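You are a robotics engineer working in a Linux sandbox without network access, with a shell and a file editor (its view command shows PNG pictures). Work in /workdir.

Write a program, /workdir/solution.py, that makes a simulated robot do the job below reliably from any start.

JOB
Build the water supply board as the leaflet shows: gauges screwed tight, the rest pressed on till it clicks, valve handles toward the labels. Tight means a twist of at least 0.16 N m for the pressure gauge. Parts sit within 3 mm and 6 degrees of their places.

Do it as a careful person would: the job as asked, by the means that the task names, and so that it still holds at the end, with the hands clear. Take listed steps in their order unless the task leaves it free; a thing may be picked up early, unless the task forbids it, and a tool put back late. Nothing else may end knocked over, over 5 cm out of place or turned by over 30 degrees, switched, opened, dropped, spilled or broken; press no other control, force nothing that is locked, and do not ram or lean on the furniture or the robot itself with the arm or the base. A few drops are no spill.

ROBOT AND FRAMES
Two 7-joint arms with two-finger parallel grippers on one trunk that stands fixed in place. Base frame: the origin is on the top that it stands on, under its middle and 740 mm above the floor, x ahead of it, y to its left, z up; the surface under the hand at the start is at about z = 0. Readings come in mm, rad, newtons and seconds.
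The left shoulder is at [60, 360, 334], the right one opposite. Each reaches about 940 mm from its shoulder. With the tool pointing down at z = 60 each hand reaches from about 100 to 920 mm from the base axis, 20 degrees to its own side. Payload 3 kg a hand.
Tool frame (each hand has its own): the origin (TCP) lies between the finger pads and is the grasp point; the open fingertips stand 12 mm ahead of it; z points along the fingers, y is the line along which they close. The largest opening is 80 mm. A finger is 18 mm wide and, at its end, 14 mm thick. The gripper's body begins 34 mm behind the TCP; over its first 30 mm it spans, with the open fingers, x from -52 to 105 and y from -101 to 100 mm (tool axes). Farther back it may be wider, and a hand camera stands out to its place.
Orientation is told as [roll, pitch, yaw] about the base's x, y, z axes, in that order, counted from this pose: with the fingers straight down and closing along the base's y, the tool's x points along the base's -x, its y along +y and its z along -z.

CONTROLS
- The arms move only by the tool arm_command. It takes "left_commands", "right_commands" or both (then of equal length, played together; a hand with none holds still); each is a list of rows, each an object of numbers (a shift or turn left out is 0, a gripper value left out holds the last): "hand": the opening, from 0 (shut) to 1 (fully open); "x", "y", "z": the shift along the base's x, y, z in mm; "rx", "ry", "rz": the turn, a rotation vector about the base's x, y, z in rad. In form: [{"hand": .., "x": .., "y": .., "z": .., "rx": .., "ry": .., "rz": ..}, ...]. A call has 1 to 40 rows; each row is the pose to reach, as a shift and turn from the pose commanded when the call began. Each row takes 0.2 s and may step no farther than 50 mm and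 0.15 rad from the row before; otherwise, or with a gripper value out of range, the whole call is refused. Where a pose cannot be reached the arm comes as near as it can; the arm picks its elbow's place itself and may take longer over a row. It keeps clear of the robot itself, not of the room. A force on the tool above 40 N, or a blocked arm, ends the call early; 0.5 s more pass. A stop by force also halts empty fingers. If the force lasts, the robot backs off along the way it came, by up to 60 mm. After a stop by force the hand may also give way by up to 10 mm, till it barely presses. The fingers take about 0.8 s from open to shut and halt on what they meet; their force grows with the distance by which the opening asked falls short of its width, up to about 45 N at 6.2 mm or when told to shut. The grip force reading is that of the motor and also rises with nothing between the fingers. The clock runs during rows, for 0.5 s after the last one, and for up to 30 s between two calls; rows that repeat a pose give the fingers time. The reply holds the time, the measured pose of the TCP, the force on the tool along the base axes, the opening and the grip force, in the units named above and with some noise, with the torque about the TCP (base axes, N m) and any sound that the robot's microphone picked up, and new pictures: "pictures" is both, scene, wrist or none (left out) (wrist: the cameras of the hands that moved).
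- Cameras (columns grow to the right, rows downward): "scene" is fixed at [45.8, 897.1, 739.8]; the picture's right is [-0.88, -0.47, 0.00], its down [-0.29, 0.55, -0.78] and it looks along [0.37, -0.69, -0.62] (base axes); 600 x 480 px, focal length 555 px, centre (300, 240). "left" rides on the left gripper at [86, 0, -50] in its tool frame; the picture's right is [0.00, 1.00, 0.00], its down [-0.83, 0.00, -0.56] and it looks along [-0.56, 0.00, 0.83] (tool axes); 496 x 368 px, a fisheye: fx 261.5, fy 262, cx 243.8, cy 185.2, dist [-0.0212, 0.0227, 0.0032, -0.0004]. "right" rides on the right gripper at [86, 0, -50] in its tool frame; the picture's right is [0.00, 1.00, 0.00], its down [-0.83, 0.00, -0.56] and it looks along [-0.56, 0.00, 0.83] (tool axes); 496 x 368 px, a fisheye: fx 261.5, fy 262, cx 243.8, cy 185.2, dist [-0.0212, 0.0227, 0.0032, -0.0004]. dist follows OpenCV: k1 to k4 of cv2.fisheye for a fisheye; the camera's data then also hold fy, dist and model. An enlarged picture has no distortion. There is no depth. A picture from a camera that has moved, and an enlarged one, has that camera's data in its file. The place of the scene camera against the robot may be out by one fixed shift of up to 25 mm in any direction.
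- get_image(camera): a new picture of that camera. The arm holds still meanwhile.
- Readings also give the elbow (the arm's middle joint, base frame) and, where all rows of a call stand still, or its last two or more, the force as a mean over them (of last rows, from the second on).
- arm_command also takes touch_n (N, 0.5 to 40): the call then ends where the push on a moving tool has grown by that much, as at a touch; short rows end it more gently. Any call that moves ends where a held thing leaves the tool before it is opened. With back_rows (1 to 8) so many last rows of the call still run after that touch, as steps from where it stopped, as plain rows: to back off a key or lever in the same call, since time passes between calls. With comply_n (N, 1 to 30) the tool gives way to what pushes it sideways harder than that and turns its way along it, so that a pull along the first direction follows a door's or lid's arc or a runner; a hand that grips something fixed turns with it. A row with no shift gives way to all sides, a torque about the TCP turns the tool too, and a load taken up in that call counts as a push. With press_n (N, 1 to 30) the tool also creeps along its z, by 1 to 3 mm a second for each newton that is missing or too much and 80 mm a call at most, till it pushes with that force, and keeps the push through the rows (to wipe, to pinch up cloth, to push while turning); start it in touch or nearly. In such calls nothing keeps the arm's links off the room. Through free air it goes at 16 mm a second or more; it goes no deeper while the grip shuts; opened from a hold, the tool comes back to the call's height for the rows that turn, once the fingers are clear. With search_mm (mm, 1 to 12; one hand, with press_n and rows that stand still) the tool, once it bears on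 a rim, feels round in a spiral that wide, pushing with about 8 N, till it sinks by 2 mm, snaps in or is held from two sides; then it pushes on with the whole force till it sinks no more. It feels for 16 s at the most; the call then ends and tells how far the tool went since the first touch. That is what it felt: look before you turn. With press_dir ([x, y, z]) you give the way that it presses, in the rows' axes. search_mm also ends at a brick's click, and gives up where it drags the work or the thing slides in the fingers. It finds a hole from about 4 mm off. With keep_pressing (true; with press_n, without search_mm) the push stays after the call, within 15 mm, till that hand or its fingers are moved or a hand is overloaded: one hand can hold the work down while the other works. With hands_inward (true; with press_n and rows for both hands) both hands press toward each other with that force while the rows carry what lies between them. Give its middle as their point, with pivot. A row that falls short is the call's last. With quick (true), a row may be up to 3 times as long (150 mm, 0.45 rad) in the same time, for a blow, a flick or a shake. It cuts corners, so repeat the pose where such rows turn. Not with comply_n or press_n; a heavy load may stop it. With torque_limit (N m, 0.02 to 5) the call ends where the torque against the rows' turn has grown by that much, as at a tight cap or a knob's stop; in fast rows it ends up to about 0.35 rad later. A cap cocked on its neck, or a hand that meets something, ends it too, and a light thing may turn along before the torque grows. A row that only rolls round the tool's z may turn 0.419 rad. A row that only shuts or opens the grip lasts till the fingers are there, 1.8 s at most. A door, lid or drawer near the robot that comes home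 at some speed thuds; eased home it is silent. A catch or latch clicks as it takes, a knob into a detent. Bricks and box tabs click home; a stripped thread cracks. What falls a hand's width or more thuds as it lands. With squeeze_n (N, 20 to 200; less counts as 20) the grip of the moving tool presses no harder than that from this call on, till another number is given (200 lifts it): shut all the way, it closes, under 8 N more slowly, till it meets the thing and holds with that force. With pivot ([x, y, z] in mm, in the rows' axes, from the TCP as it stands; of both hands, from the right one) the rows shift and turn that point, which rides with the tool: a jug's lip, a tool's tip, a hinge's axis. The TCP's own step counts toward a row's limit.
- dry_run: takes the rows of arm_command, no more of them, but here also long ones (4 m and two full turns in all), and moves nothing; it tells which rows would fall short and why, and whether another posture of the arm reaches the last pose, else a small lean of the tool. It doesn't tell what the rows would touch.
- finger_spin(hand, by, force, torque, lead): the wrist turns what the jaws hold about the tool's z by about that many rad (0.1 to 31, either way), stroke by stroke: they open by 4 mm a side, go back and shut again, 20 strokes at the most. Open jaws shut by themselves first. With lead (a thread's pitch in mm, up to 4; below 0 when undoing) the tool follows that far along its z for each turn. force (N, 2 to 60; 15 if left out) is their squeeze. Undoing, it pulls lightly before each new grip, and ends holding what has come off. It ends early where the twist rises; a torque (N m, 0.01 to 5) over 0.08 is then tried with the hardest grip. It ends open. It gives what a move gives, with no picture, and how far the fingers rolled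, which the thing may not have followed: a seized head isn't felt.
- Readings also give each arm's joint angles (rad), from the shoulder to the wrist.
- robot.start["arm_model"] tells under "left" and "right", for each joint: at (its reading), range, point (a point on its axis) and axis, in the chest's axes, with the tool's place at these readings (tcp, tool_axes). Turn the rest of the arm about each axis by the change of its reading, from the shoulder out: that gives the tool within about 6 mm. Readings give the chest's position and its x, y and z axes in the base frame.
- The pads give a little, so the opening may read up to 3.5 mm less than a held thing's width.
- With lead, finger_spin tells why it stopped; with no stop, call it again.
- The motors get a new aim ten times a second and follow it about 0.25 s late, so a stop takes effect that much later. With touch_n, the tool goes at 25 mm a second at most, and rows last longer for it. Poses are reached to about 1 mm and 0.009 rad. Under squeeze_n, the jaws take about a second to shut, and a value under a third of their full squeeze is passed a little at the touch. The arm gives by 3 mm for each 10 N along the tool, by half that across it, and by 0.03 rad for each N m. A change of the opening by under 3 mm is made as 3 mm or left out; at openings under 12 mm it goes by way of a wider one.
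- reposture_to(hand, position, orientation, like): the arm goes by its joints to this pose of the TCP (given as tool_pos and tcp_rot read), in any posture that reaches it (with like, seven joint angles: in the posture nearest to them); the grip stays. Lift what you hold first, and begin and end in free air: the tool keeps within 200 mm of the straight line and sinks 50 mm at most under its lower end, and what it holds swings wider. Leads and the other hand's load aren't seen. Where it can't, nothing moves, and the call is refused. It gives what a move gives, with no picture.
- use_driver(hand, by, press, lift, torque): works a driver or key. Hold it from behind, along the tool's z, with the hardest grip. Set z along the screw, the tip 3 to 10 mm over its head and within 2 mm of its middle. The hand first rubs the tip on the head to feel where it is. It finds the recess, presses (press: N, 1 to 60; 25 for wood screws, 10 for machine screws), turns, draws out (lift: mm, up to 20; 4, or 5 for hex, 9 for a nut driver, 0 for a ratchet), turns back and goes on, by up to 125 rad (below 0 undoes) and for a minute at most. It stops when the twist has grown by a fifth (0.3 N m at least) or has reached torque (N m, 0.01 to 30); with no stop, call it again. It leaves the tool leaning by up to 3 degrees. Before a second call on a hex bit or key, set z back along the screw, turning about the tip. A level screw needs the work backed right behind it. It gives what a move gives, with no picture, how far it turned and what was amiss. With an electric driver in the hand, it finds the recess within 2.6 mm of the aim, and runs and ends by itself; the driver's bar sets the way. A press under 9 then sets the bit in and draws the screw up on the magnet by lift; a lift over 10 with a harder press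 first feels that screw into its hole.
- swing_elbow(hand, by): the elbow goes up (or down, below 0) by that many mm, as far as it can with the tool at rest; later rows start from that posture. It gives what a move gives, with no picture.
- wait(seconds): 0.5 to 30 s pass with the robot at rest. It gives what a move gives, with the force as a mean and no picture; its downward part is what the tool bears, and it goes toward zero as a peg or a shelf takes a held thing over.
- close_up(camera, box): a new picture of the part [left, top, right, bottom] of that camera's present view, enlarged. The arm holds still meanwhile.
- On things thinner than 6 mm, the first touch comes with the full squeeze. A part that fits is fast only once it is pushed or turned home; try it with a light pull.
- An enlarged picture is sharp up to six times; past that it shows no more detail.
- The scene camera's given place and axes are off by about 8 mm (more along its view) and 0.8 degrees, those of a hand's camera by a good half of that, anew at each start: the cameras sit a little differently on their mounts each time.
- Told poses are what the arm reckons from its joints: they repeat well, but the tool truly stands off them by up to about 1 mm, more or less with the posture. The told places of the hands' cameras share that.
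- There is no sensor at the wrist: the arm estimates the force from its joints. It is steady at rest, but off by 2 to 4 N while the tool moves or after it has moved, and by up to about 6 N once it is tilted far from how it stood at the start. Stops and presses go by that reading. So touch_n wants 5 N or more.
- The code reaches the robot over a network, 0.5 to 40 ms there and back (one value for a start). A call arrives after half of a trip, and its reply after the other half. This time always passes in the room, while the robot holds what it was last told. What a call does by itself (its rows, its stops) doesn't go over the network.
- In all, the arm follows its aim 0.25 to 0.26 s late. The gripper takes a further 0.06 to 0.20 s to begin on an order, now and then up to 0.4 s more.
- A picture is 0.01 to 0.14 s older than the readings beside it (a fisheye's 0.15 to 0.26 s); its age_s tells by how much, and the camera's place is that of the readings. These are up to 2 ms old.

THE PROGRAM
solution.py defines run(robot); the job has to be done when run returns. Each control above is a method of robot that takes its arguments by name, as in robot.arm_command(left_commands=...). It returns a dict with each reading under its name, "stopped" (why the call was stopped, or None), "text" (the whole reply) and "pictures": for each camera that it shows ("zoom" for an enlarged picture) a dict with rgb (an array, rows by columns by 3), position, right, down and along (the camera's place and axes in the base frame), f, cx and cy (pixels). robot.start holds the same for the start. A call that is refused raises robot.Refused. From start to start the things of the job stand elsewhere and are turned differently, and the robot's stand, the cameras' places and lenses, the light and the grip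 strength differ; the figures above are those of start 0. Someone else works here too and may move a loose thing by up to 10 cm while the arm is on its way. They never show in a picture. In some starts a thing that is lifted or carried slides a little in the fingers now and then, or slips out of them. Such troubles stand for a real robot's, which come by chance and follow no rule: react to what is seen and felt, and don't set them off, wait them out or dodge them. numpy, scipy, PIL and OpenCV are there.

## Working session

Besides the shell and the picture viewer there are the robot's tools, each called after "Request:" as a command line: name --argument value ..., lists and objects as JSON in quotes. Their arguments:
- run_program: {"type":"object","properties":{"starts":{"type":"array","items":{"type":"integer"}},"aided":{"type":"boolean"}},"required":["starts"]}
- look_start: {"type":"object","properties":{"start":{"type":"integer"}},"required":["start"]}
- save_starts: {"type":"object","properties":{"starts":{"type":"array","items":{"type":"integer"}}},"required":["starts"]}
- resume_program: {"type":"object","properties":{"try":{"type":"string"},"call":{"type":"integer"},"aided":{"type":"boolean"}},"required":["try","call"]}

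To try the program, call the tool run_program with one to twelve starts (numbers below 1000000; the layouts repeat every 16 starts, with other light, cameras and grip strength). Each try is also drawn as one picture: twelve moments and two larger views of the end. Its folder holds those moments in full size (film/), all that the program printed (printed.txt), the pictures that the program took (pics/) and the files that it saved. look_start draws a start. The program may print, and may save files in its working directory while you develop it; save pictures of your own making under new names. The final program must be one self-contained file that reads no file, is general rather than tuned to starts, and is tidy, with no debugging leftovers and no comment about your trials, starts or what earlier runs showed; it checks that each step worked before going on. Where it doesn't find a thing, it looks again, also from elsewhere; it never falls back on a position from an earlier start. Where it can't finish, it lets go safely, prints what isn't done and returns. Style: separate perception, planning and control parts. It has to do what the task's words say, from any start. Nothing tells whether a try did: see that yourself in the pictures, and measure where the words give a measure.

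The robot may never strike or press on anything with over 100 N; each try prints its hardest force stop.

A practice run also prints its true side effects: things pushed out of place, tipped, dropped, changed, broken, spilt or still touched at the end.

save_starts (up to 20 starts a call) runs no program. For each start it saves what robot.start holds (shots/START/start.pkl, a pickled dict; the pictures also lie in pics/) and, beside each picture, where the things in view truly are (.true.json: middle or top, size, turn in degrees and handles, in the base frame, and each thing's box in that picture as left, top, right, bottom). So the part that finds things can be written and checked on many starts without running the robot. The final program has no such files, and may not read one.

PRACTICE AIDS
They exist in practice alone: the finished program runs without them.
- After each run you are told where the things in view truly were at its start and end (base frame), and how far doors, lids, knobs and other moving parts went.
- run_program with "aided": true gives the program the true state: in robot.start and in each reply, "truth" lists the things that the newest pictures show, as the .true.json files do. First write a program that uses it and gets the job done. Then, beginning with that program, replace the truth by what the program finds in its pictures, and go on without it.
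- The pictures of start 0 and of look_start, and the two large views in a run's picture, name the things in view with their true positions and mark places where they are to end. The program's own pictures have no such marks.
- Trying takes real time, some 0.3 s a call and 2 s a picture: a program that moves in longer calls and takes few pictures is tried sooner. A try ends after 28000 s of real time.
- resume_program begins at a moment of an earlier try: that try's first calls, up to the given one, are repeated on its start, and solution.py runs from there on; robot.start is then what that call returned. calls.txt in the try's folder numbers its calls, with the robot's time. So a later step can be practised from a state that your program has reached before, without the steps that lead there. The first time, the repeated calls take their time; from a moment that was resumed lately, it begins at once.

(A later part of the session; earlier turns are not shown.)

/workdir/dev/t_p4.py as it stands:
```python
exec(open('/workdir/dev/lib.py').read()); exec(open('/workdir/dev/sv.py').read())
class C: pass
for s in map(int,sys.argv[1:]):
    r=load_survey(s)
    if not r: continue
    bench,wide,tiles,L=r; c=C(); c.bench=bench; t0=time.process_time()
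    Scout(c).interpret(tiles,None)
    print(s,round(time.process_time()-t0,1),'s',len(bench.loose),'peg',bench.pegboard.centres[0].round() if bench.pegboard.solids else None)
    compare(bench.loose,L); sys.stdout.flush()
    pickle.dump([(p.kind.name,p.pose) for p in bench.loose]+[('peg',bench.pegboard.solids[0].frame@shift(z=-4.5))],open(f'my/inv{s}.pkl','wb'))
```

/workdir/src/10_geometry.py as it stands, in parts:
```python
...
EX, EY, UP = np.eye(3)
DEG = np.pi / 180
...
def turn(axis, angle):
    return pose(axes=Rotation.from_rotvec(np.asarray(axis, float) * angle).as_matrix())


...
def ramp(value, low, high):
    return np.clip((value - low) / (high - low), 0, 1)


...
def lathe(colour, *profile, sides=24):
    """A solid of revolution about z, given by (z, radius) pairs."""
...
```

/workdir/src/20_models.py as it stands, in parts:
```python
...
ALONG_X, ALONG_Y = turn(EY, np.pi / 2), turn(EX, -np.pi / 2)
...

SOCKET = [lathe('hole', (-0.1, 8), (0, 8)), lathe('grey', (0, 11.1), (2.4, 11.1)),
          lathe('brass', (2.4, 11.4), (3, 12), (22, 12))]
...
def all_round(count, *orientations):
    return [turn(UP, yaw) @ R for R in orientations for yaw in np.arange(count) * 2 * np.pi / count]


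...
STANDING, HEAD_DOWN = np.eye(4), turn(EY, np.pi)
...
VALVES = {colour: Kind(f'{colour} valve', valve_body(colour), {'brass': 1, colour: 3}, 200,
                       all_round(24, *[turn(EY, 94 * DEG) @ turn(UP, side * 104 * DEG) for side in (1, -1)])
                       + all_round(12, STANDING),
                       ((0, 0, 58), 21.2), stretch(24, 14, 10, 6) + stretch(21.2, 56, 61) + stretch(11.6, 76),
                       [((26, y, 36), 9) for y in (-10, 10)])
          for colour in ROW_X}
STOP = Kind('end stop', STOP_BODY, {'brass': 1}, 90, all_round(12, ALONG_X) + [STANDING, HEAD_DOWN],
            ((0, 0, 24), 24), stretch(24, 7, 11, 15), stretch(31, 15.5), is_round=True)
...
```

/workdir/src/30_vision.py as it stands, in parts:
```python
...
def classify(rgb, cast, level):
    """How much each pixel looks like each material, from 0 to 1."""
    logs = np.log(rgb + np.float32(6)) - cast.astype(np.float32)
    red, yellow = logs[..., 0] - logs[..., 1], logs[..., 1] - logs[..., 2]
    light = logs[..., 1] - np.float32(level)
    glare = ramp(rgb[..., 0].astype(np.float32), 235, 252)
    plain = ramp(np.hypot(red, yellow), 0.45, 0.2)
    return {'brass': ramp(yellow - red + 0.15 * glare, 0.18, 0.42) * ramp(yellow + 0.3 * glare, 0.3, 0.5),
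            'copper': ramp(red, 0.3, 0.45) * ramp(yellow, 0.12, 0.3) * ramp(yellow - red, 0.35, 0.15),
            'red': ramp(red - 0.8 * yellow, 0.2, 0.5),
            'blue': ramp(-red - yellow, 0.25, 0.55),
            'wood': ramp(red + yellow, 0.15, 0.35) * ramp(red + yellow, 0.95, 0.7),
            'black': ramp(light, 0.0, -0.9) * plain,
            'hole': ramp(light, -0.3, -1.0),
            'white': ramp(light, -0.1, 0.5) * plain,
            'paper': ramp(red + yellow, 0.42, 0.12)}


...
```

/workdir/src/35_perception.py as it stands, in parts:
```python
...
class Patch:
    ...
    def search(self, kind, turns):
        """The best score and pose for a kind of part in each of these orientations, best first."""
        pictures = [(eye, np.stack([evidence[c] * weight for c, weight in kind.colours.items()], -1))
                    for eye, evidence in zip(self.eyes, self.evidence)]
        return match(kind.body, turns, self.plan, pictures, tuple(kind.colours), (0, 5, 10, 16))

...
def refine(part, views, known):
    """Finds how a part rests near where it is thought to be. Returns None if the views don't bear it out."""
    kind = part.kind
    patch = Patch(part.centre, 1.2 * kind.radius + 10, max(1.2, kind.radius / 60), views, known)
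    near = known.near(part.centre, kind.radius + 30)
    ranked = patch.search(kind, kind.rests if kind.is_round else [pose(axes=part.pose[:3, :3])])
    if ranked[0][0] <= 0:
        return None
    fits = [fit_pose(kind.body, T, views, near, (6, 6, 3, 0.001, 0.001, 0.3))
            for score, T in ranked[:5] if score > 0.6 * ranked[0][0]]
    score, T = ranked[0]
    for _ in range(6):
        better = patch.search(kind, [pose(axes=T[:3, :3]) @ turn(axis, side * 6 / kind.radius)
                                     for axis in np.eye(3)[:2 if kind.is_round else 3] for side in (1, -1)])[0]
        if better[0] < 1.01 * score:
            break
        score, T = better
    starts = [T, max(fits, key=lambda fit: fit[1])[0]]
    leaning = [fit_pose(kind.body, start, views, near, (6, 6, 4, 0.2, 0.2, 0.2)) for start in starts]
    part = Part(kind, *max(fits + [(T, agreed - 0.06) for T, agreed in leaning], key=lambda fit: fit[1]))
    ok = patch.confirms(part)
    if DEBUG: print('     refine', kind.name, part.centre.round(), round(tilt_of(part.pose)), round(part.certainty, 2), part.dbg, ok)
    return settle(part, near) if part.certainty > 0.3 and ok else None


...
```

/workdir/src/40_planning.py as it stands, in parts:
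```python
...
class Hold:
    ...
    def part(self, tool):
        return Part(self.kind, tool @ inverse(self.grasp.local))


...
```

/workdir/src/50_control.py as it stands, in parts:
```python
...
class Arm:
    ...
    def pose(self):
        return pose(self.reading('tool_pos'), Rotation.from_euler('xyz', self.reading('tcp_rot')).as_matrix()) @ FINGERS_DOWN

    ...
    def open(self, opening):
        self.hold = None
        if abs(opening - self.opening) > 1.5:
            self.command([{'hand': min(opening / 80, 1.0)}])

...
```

View /workdir/my/sheet.png

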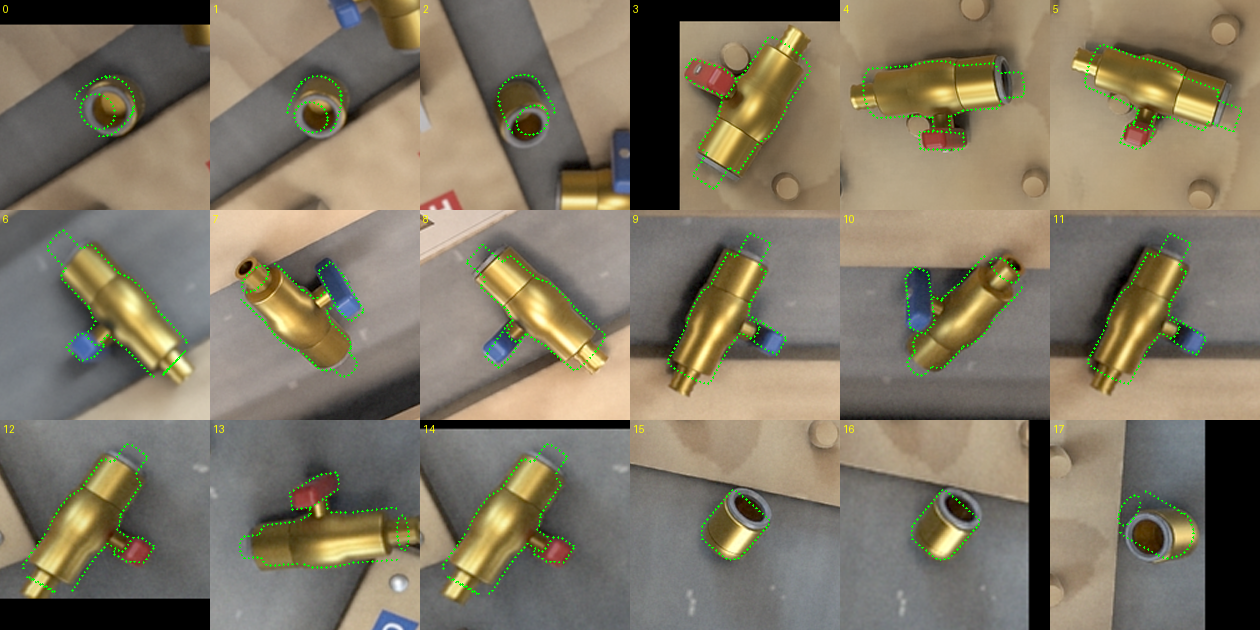

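```bash
cd /workdir; python - <<'E'
s=open('src/35_perception.py').read()
s=s.replace("""    ranked = patch.search(kind, kind.rests if kind.is_round else [pose(axes=part.pose[:3, :3])])
""","""    leans = (0, 0.3, -0.3, np.pi, np.pi + 0.3, np.pi - 0.3) if kind in VALVES.values() else (0,)
    turns = kind.rests if kind.is_round else [pose(axes=part.pose[:3, :3]) @ turn(EX, lean) for lean in leans]
    ranked = patch.search(kind, turns)
""")
s=s.replace("for score, T in ranked[:5] if score > 0.6 * ranked[0][0]]","for score, T in ranked[:6] if score > 0.6 * ranked[0][0]]")
open('src/35_perception.py','w').write(s)
s=open('src/20_models.py').read()
s=s.replace("lathe('hole', (-0.1, 8), (0, 8))","lathe('brass', (-0.1, 8), (0, 8))")
s=s.replace("90, all_round(12, ALONG_X) + [STANDING, HEAD_DOWN],","70,\n            all_round(12, ALONG_X, turn(EY, 130 * DEG)) + [STANDING, HEAD_DOWN],")
open('src/20_models.py','w').write(s)
s=open('src/30_vision.py').read()
s=s.replace("            'hole': ramp(light, -0.3, -1.0),\n","")
open('src/30_vision.py','w').write(s)
E
export OMP_NUM_THREADS=1 OPENBLAS_NUM_THREADS=1; (python dev/t_p4.py 0 1 2 3 4 5 6 7 > my/a.txt 2>&1 &  python dev/t_p4.py 8 9 10 11 12 13 14 15 > my/b.txt 2>&1; wait); cat my/a.txt my/b.txt | cut -c1-150
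```

```text
Still running in the background as job /tmp/bash_jobs.1000/46ed6cc0115e (pid 4368).
```

```bash
cd /workdir; ls; cat /tmp/bash_jobs.1000/46ed6cc0115e/rc; cat my/a.txt my/b.txt | cut -c1-200 | head -120; wc -l src/*.py dev/*.py
```

```text
dev
my
pics
runs
shots
solution.py
src
start0
0
0 64.5 s 12 peg [365. 341.   5.]
   rh1/0(59) bh1/0(63) gg2/0(65) bv11/7(78) es1/0(68) rv1/0(69) bv1/1(78) es2/0(72) rv2/0(71) gg1/0(63) es2/0(60) bv1/0(74)
1 66.3 s 12 peg [365. 240.   5.]
   rh2/0(57) bh2/0(62) bv1/2(61) gg1/1(39) gg1/0(44) bv2/0(59) rv1/2(63) bv1/0(69) es1/0(64) rv1/0(71) es2/0(67) es1/0(43)
2 91.9 s 12 peg [315. 190.   5.]
   rh1/0(70) bh1/0(60) es7/68(61) es7/68(59) rv0/0(61) bv0/0(59) rv1/1(70) bv1/1(74) gg0/0(45) gg0/0(48) bv1/1(65) es1/4(50)
3 64.0 s 12 peg [420. 218.   5.]
   rh1/0(58) bh1/0(78) rv0/0(75) gg1/0(73) bv1/0(55) es3/9(63) es3/13(55) bv0/0(83) gg1/0(60) es4/0(47) rv3/1(59) bv1/0(68)
4 82.0 s 12 peg [351. 233.   4.]
   rh0/0(51) bh1/0(62) gg1/0(61) es2/0(48) bv3/1(58) es5/83(45) rv9/0(73) bv8/0(81) gg1/1(60) es2/13(70) rv0/1(57) bv1/0(69)
5 62.1 s 12 peg [335. 411.   5.]
   rh1/0(57) bh1/4(47) rv1/0(63) bv2/0(71) rv3/2(71) es2/0(76) es3/0(79) gg2/0(46) bv3/0(66) bv2/0(63) gg3/1(51) es8/1(65)
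6 100.7 s 12 peg [364. 241.   5.]
   rh2/0(52) bh1/0(63) es1/5(65) bv2/0(50) bv3/0(47) gg3/0(48) rv2/0(59) rv2/0(52) es1/0(47) bv2/2(72) gg1/0(47) es4/11(75)
7 114.8 s 12 peg [365. 341.   5.]
   rh1/0(63) bh0/0(65) es3/13(63) bv1/1(65) es6/81(60) rv1/0(63) rv2/0(63) bv2/4(78) bv2/3(59) gg1/0(62) es0/0(63) gg1/0(73)
8 74.6 s 12 peg [367. 378.   5.]
   rh1/0(48) bh1/0(61) gg2/0(52) es2/0(60) bv1/0(64) rv1/0(63) es1/0(62) bv1/0(77) bv1/1(72) es1/0(65) gg2/6(52) rv1/0(63)
9 81.7 s 12 peg [345. 226.   5.]
   rh1/0(62) bh1/0(65) gg1/1(57) es0/0(61) rv2/0(66) rv2/0(76) bv1/0(77) gg1/0(61) es1/0(57) bv1/2(76) bv2/0(64) es2/0(62)
10 74.3 s 12 peg [315. 190.   5.]
   rh0/0(66) bh2/0(69) gg1/0(53) rv2/0(58) es6/81(57) bv2/3(77) es1/0(86) bv1/1(72) es0/0(90) rv1/0(74) bv2/0(68) gg1/0(58)
11 87.1 s 12 peg [365. 339.   5.]
   rh1/0(60) bh0/0(69) gg2/0(50) gg1/0(59) es2/0(65) rv3/0(66) bv1/0(73) bv0/0(60) bv1/0(70) rv2/5(64) es3/0(46) es3/0(62)
12 78.0 s 12 peg [365. 439.   5.]
   rh1/0(63) bh2/0(50) bv2/1(67) gg1/0(52) rv3/2(61) es2/0(80) rv2/0(71) bv1/0(77) bv2/0(77) gg2/0(71) es2/1(73) es2/3(60)
13 81.7 s 11 peg [365. 240.   5.]
   extra red header [ 424. -382.   32.] 0 0.61 {'brass': np.float64(0.74), 'red': np.float64(0.77)}
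   extra blue header [ 199. -505.   32.] 0 0.75 {'brass': np.float64(0.68), 'blue': np.float64(0.66)}
   extra blue valve [205.  43.  10.] 94 0.62 {'brass': np.float64(0.77), 'blue': np.float64(0.48)}
   extra gauge [485.  -9.  24.] 90 0.49 {'black': np.float64(0.83), 'white': np.float64(0.0), 'brass': np.float64(0.72)}
   extra red valve [127. 158.  15.] 94 0.71 {'brass': np.float64(0.86), 'red': np.float64(0.9)}
   extra red valve [218. 255.  19.] 94 0.6 {'brass': np.float64(0.81), 'red': np.float64(0.88)}
   extra blue valve [380. 153.  26.] 73 0.79 {'brass': np.float64(0.89), 'blue': np.float64(0.47)}
   extra gauge [477. 149.  31.] 0 0.52 {'black': np.float64(0.47), 'white': np.float64(0.95)}
   extra end stop [471. 229.  21.] 90 0.85 {'brass': np.float64(0.84)}
   extra blue valve [624. 190.  15.] 94 0.68 {'brass': np.float64(0.86), 'blue': np.float64(0.64)}
   extra end stop [337. 418.  12.] 90 0.61 {'brass': np.float64(0.77)}
   
14 93.4 s 12 peg [365. 240.   5.]
   rh0/0(67) bh0/0(78) es1/0(71) rv4/6(72) es1/0(88) bv2/0(64) rv1/0(81) bv1/1(81) bv1/1(57) es0/0(78) gg1/0(57) gg2/0(59)
15 67.3 s 12 peg [364. 288.   5.]
   rh1/0(68) bh1/0(59) gg1/0(53) rv1/1(49) rv1/0(61) bv0/0(86) es2/5(61) bv2/0(53) es1/11(60) es2/0(82) bv3/0(68) gg1/0(50)
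    14 src/00_head.py
   167 src/10_geometry.py
   210 src/20_models.py
    80 src/25_kinematics.py
   250 src/30_vision.py
   292 src/35_perception.py
   417 src/40_planning.py
   192 src/50_control.py
   121 src/60_job.py
    47 dev/cal_off.py
     3 dev/data.py
    25 dev/hooks.py
    24 dev/k1.py
    26 dev/lib.py
     7 dev/r1.py
    15 dev/sheet.py
    30 dev/sv.py
     8 dev/t_b1.py
    37 dev/t_b2.py
    17 dev/t_b3.py
     2 dev/t_b4.py
    17 dev/t_b5.py
    19 dev/t_b6.py
     8 dev/t_b7.py
    10 dev/t_cal.py
    26 dev/t_g1.py
    27 dev/t_g2.py
     8 dev/t_k.py
    22 dev/t_p1.py
    29 dev/t_p2.py
    17 dev/t_p3.py
    10 dev/t_p4.py
    11 dev/t_p5.py
    13 dev/t_p6.py
    16 dev/t_p7.py
     7 dev/t_p8.py
    11 dev/t_p9.py
     8 dev/t_s.py
    26 dev/x1.py
    11 dev/x10.py
    28 dev/x11.py
    22 dev/x12.py
    15 dev/x13.py
    32 dev/x2.py
    32 dev/x3.py
    12 dev/x4.py
    28 dev/x5.py
    22 dev/x6.py
    22 dev/x7.py
    18 dev/x8.py
     8 dev/x9.py
    42 dev/x_base.py
    53 dev/x_kin.py
    59 dev/x_view.py
   154 dev/xk.py
  2827 total
```

```bash
cd /workdir; cat src/00_head.py src/10_geometry.py src/20_models.py
```

```text
"""Builds the water supply board: headers into their clips, then end stops and gauges, then valves.

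Lengths are in mm, angles in rad and poses are 4 x 4 matrices in the base frame.
The file runs from the general to the particular: geometry, models, perception, planning, control, job.
"""
import copy
import itertools
from dataclasses import dataclass, field, replace
from functools import lru_cache

import cv2
import numpy as np
from scipy.sparse.csgraph import dijkstra
from scipy.spatial.transform import Rotation


# ======================================================================================================
# Geometry
# ======================================================================================================

EX, EY, UP = np.eye(3)
DEG = np.pi / 180


def unit(v):
    v = np.asarray(v, float)
    return v / (np.linalg.norm(v, axis=-1, keepdims=True) + 1e-12)


def pose(position=(0, 0, 0), axes=None):
    T = np.eye(4)
    T[:3, 3] = position
    if axes is not None:
        T[:3, :3] = axes
    return T


def shift(x=0.0, y=0.0, z=0.0):
    return pose((x, y, z))


def turn(axis, angle):
    return pose(axes=Rotation.from_rotvec(np.asarray(axis, float) * angle).as_matrix())


def nudge(six):
    """The pose of a shift and a rotation vector."""
    return pose(six[:3], Rotation.from_rotvec(six[3:6]).as_matrix())


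def axes_from(z, x):
    """Axes with this z, and with x as near as can be to the given one."""
    z = unit(z)
    x = unit(x - z * np.dot(x, z))
    return np.stack([x, np.cross(z, x), z], 1)


def inverse(T):
    return pose(-T[:3, :3].T @ T[:3, 3], T[:3, :3].T)


def carry(T, points):
    """Points moved by a pose, or by each pose of a stack."""
    points = np.asarray(points, float)
    if points.ndim == 1:
        return T[..., :3, :3] @ points + T[..., :3, 3]
    return points @ np.swapaxes(T[..., :3, :3], -1, -2) + T[..., None, :3, 3]


def heading(direction):
    return np.arctan2(direction[1], direction[0])


def angle_between(a, b):
    return np.arccos(np.clip(unit(a) @ unit(b), -1, 1))


def difference(A, B):
    """The shift and the rotation vector, in base axes, that lead from pose A to pose B."""
    return B[:3, 3] - A[:3, 3], Rotation.from_matrix(B[:3, :3] @ A[:3, :3].T).as_rotvec()


def ramp(value, low, high):
    return np.clip((value - low) / (high - low), 0, 1)


@dataclass
class Solid:
    """A convex piece: its corners give its outline, a box or a cylinder round it gives its bulk."""
    colour: str
    corners: np.ndarray
    frame: np.ndarray
    half: np.ndarray
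    is_round: bool

    def moved(self, T):
        return Solid(self.colour, carry(T, self.corners), T @ self.frame, self.half, self.is_round)

    def skin(self, spacing):
        """Points spread over the surface of the bulk."""
        ticks = [np.linspace(-h, h, int(np.ceil(2 * h / spacing)) + 1) for h in self.half]
        grid = np.stack(np.meshgrid(*ticks), -1).reshape(-1, 3)
        grid = grid[np.isclose(np.abs(grid), self.half).any(1)]
        if self.is_round:
            grid[:, :2] = unit(grid[:, :2]) * np.abs(grid[:, :2]).max(1, keepdims=True)
        return carry(self.frame, grid)


def block(colour, x, y, z):
    """A box given by its extent along each axis."""
    low, high = np.array([x, y, z], float).T
    return Solid(colour, np.array(list(itertools.product(x, y, z)), float), pose((low + high) / 2),
                 (high - low) / 2, False)


def lathe(colour, *profile, sides=24):
    """A solid of revolution about z, given by (z, radius) pairs."""
    angles = (np.arange(sides) + 0.5) * 2 * np.pi / sides
    corners = np.array([(r * np.cos(a), r * np.sin(a), z) for z, r in profile for a in angles])
    heights, radii = np.array(profile, float).T
    half = np.array([radii.max(), radii.max(), np.ptp(heights) / 2])
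    return Solid(colour, corners, shift(z=heights.min() + half[2]), half, True)


class Body:
    """A union of solids."""

    def __init__(self, solids):
        self.solids = list(solids)
        self.frames = np.array([s.frame for s in self.solids]).reshape(-1, 4, 4)
        self.halves = np.array([s.half for s in self.solids]).reshape(-1, 3)
        self.is_round = np.array([s.is_round for s in self.solids], bool)
        self.centres = self.frames[:, :3, 3]

    def __add__(self, other):
        return Body(self.solids + other.solids)

    def moved(self, T):
        return Body(s.moved(T) for s in self.solids)

    def near(self, point, reach):
        gaps = np.linalg.norm(self.centres - point, axis=1) - np.linalg.norm(self.halves, axis=1)
        return Body(itertools.compress(self.solids, gaps < reach))

    def corners(self):
        return np.concatenate([s.corners for s in self.solids])

    def skin(self, spacing):
        return np.concatenate([s.skin(spacing) for s in self.solids])

    def distance(self, points, reach=60.0):
        """The signed distance from each point to the bulk; exact up to reach."""
        flat = points.reshape(-1, 3).astype(np.float32)
        nearest = np.full(len(flat), reach, np.float32)
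        extents = np.einsum('kij,kj->ki', np.abs(self.frames[:, :3, :3]), self.halves) + reach
        near = ((self.centres + extents > flat.min(0)) & (self.centres - extents < flat.max(0))).all(1)
        for k in np.flatnonzero(near):
            axes = self.frames[k, :3, :3].T.astype(np.float32)
            x, y, z = np.abs(axes @ flat.T - (axes @ self.centres[k]).astype(np.float32)[:, None])
            hx, hy, hz = self.halves[k].astype(np.float32)
            gaps = (np.hypot(x, y) - hx, z - hz) if self.is_round[k] else (x - hx, y - hy, z - hz)
            outside = np.sqrt(sum(np.maximum(g, 0) ** 2 for g in gaps))
            np.minimum(nearest, outside + np.minimum(np.maximum.reduce(gaps), 0), out=nearest)
        return nearest.reshape(points.shape[:-1])

    def blocks(self, eye, points):
        """Whether the box round any solid lies between the eye and each point."""
        flat = points.reshape(-1, 3)
        rays = (flat - eye).astype(np.float32)
        hidden = np.zeros(len(flat), bool)
        for frame, half in zip(self.frames, self.halves):
            start = carry(inverse(frame), eye)
            if (np.abs(start) > half).any():
                steps = frame[:3, :3].T.astype(np.float32) @ rays.T + np.float32(1e-6)
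                a, b = (((side * half - start).astype(np.float32)[:, None] / steps) for side in (-1, 1))
                entry, leave = np.minimum(a, b).max(0), np.maximum(a, b).min(0)
                hidden |= (entry < leave) & (entry < 1) & (entry > 0)
        return hidden.reshape(points.shape[:-1])


NOTHING = Body([])


# ======================================================================================================
# Models: the parts, the workplace and the robot
# ======================================================================================================

# A fitting's frame has its origin in the mouth (a gauge's: the end of the thread) and z along its axis.
# A valve's handle stands out along x. A header's frame has its origin under its middle, z along the
# stubs and y toward the coloured end, like the board's.
STUB_Y = (48, -12, -72, -132)
PORT_Y = 118
STUB_TOP, PORT_TOP = 64, 46
ROW_X = {'red': 56, 'blue': -56}
VALVE_STUBS = {'red': (0, 2), 'blue': (0, 2, 3)}
BOARD_TOP, CLIP_FLOOR = 18, 30
ALONG_X, ALONG_Y = turn(EY, np.pi / 2), turn(EX, -np.pi / 2)


def bar(colour, start, end):
    """A length of a header's octagonal bar."""
    radius = 14 / np.cos(np.pi / 8)
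    return lathe(colour, (start, radius), (end, radius), sides=8).moved(shift(z=14) @ ALONG_Y)


def header_body(colour):
    cuts = (-172, -102, -42, 18, 83, 148)
    solids = [bar('brass', a, b) for a, b in zip(cuts, cuts[1:])] + [bar(colour, 148, 172)]
    solids += [block(colour, (-4, 4), (y - 10, y + 10), (28, 28.2)) for y in (83, 18, -42, -102)]
    solids.append(lathe('brass', (28, 11), (PORT_TOP, 11)).moved(shift(y=PORT_Y)))
    for y in STUB_Y:
        solids.append(lathe('brass', (28, 11.2), (34, 11.2), sides=6).moved(shift(y=y) @ turn(UP, np.pi / 6)))
        solids.append(lathe('copper', (34, 8), (62.5, 8), (STUB_TOP, 6.7)).moved(shift(y=y)))
    return Body(solids)


SOCKET = [lathe('brass', (-0.1, 8), (0, 8)), lathe('grey', (0, 11.1), (2.4, 11.1)),
          lathe('brass', (2.4, 11.4), (3, 12), (22, 12))]


def valve_body(colour):
    return Body(SOCKET + [lathe('brass', (22, 12), (30, 13.1), (36, 13.5), (42, 13), (47, 10.8)),
                          lathe('brass', (47, 10.6), (65, 10.6)),
                          lathe('brass', (65, 5.8), (78, 5.8)),
                          lathe('brass', (13, 4), (21, 4), sides=12).moved(shift(z=36) @ ALONG_X),
                          block(colour, (21, 29), (-18.5, 18.5), (31.5, 40.5))])


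STOP_BODY = Body(SOCKET + [lathe('brass', (22, 12), (26.5, 11.8), (31, 8.3))])
GAUGE_BODY = Body([lathe('brass', (0, 6.4), (13, 6.4)),
                   lathe('brass', (13, 7.6), (21, 7.6)),
                   lathe('black', (21, 23), (22, 24), (43, 24), (44, 23)),
                   lathe('white', (44, 21.5), (44.1, 21.5))])


def all_round(count, *orientations):
    return [turn(UP, yaw) @ R for R in orientations for yaw in np.arange(count) * 2 * np.pi / count]


@dataclass(eq=False)
class Kind:
    """A kind of part.

    colours says how much each colour counts in recognising it, least_score is what a match must reach,
    and rests are the ways it comes to lie. The ways to hold it are (point, width): upright is that from above
    by which it is fitted, grips close across its axis and pinches along it.
    """
    name: str
    body: Body
    colours: dict
    least_score: float
    rests: list
    upright: tuple
    grips: list
    pinches: list
    is_round: bool = False

    def __post_init__(self):
        corners = self.body.corners()
        self.middle = (corners.min(0) + corners.max(0)) / 2
        self.radius = np.linalg.norm(corners - self.middle, axis=1).max()
        self.height = corners[:, 2].max()


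def stretch(width, *heights):
    return [((0, 0, z), width) for z in heights]


STANDING, HEAD_DOWN = np.eye(4), turn(EY, np.pi)
HEADERS = {colour: Kind(f'{colour} header', header_body(colour), {'brass': 1, colour: 2}, 400,
                        all_round(72, STANDING), ((0, STUB_Y[1], 49), 16), [((0, STUB_Y[1], 46), 16)], [])
           for colour in ROW_X}
VALVES = {colour: Kind(f'{colour} valve', valve_body(colour), {'brass': 1, colour: 3}, 200,
                       all_round(24, *[turn(EY, 94 * DEG) @ turn(UP, side * 104 * DEG) for side in (1, -1)])
                       + all_round(12, STANDING),
                       ((0, 0, 58), 21.2), stretch(24, 14, 10, 6) + stretch(21.2, 56, 61) + stretch(11.6, 76),
                       [((26, y, 36), 9) for y in (-10, 10)])
          for colour in ROW_X}
STOP = Kind('end stop', STOP_BODY, {'brass': 1}, 70,
            all_round(12, ALONG_X, turn(EY, 130 * DEG)) + [STANDING, HEAD_DOWN],
            ((0, 0, 24), 24), stretch(24, 7, 11, 15), stretch(31, 15.5), is_round=True)
GAUGE = Kind('gauge', GAUGE_BODY, {'black': 1, 'white': 1, 'brass': 2}, 200,
             all_round(12, ALONG_X, turn(EY, 40 * DEG)) + [STANDING, HEAD_DOWN],
             ((0, 0, 35), 48), stretch(48, 27, 23, 32), stretch(44, 22), is_round=True)
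FITTINGS = (*VALVES.values(), GAUGE, STOP)


@dataclass(eq=False)
class Part:
    kind: Kind
    pose: np.ndarray
    certainty: float = 1.0

    @property
    def body(self):
        return self.kind.body.moved(self.pose)

    @property
    def centre(self):
        return carry(self.pose, self.kind.middle)


@dataclass(eq=False)
class Place:
    """Where a part belongs: its row, and its pose and the top of what it goes on, in that row's header."""
    name: str
    kind: Kind
    row: str
    seat: np.ndarray
    rim: float


def stub_place(kind, row, k):
    return Place(f'{kind.name} on stub {k + 1} of the {row} header', kind, row,
                 shift(0, STUB_Y[k], 42.5) @ turn(UP, np.pi), STUB_TOP)


# The leaflet's steps, in its order.
STEPS = ([Place(f'{row} header', HEADERS[row], row, np.eye(4), 20) for row in ROW_X],
         [stub_place(STOP, row, k) for row in ROW_X for k in range(4) if k not in VALVE_STUBS[row]]
         + [Place(f'gauge on the {row} header', GAUGE, row, shift(0, PORT_Y, 37), PORT_TOP) for row in ROW_X],
         [stub_place(VALVES[row], row, k) for row in ROW_X for k in VALVE_STUBS[row]])


def label(colour, x, y, length):
    return block(colour, (x - 9, x + 9), (y - length / 2, y + length / 2), (BOARD_TOP + 0.4, BOARD_TOP + 0.5))


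BOARD_LABELS = Body([label(colour if k in VALVE_STUBS[colour] else 'paper', x - 42, y, 46)
                     for colour, x in ROW_X.items() for k, y in enumerate(STUB_Y)]
                    + [label(colour, x - 36, 145, 60) for colour, x in ROW_X.items()])
BOARD_BASE = Body([block('wood', (-115, 115), (-205, 205), (0, BOARD_TOP))]
                  + [block(colour, (x - 20.5, x + 20.5), (y - 8, y + 8), (BOARD_TOP, 50))
                     for colour, x in ROW_X.items() for y in (83, -102)]
                  + [block('grey', (x - 16, x + 16), (y - 4, y + 4), (BOARD_TOP, 48))
                     for x in ROW_X.values() for y in (176.4, -176.4)])
PEGBOARD_TOP = 9
PEGBOARD_PLATE = Body([block('wood', (-133, 133), (-100, 100), (0, PEGBOARD_TOP))])
PEGBOARD = PEGBOARD_PLATE + Body(
    lathe('wood', (PEGBOARD_TOP, radius), (21, radius), sides=12).moved(shift(x, y))
    for x, radius, ys in ((-99, 7, (-66, 0, 66)), (-33, 7, (0, 66)), (33, 7, (-66, 0, 66)), (99, 16, (-66, 66)))
    for y in ys)

# The bench in the board's frame: the leaflet on its plinth, with room for how it may stand on it.
BENCH_LOW, BENCH_HIGH = np.array([-390, -620]), np.array([460, 620])
BENCH_TOP = Body([block('', (-390, 460), (-620, 620), (-40, 0))])
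LEAFLET = Body([block('grey', (208, 415), (-225, 225), (0, 62))]
               + [block('grey', (-10, 110), (-228, 228), (0, 300)).moved(shift(221, 0, 62) @ turn(EY, 27 * DEG))])
NEXT_BENCH = Body([block('grey', (520, 1200), (-1000, 1000), (0, 400))])


def hand_body(opening):
    """The hand in the tool frame, the four solids of its fingers first."""
    solids = []
    for side in (1, -1):
        def across(a, b):
            return sorted((side * (opening / 2 + a), side * (opening / 2 + b)))
        solids += [block('grey', (-9, 9), across(0, 15), (-7, 12)), block('grey', (-11, 11), across(9, 26), (-34, -7))]
    return Body(solids + [block('grey', (-18, 18), (-101, 101), (-50, -34)),
                          block('grey', (-31, 31), (-102, 102), (-110, -50)),
                          block('grey', (-52, -24), (-19, 19), (-78, -38)),
                          block('grey', (66, 105), (-17, 17), (-84, -43)),
                          block('grey', (28, 90), (-17, 17), (-104, -72))])


# Each arm in Craig's convention, its joint ranges, and balls (x, y, z, radius) that cover each link.
HANDS = ('left', 'right')
SIDE = {'left': 1, 'right': -1}
OTHER = {'left': 'right', 'right': 'left'}
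LINK_LENGTH = (0, 0, 0, 82.5, -82.5, 0, 88)
LINK_OFFSET = (334, 0, 316, 0, 384, 0, 0)
LINK_TWIST = np.array([0, -90, 90, 90, -90, 90, 90]) * DEG
JOINT_ZERO = np.array([0, 0, 0, 0, 0, np.pi, 0])
JOINT_LOW = np.array([-2.862, -1.727, -2.862, 0.105, -2.862, -0.575, -3.647])
JOINT_HIGH = np.array([2.862, 1.727, 2.862, 3.036, 2.862, 3.124, 2.076])
FLANGE_TO_TOOL = shift(z=207.3) @ turn(UP, np.pi)
LINK_BALLS = {
    2: [(0, 0, 65, 65), (0, 0, -65, 65), (0, -90, 0, 65), (0, -160, 0, 62)],
    3: [(0, 0, -80, 62), (30, 0, -30, 62), (82, 50, 0, 62), (82, -50, 0, 62)],
    4: [(-50, 45, 0, 62), (-82, 95, 0, 62)],
    5: [(0, 0, -220, 62), (0, 0, -165, 70), (0, 70, -110, 45), (0, -70, -110, 45), (0, 80, -55, 45),
        (0, -80, -55, 45), (0, 70, 0, 60), (0, -70, 0, 60)],
    6: [(0, 0, 0, 60), (88, 35, 0, 58), (88, -15, 0, 58)],
    7: [(0, 0, 70, 52), (0, 55, 72, 38), (0, -55, 72, 38)],
    8: [(0, y, z, radius) for y in (-80, -40, 0, 40, 80) for z, radius in ((-82, 42), (-52, 30))]
       + [(-38, 0, -58, 28), (86, 0, -62, 30), (55, 0, -88, 28)]
       + [(0, y, -6, 24) for y in (-48, -16, 16, 48)]}
MAST = Body([block('grey', (-110, 48), (-32, 32), (0, 1000)), lathe('grey', (0, 50), (40, 50))])
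ARM_FOOT = Body([lathe('grey', (0, 74), (70, 74)), lathe('grey', (70, 64), (280, 64)),
                 lathe('grey', (200, 80), (395, 80)), block('grey', (-160, 20), (-95, 95), (0, 25)),
                 block('grey', (-160, 0), (-75, 75), (25, 130))])
```

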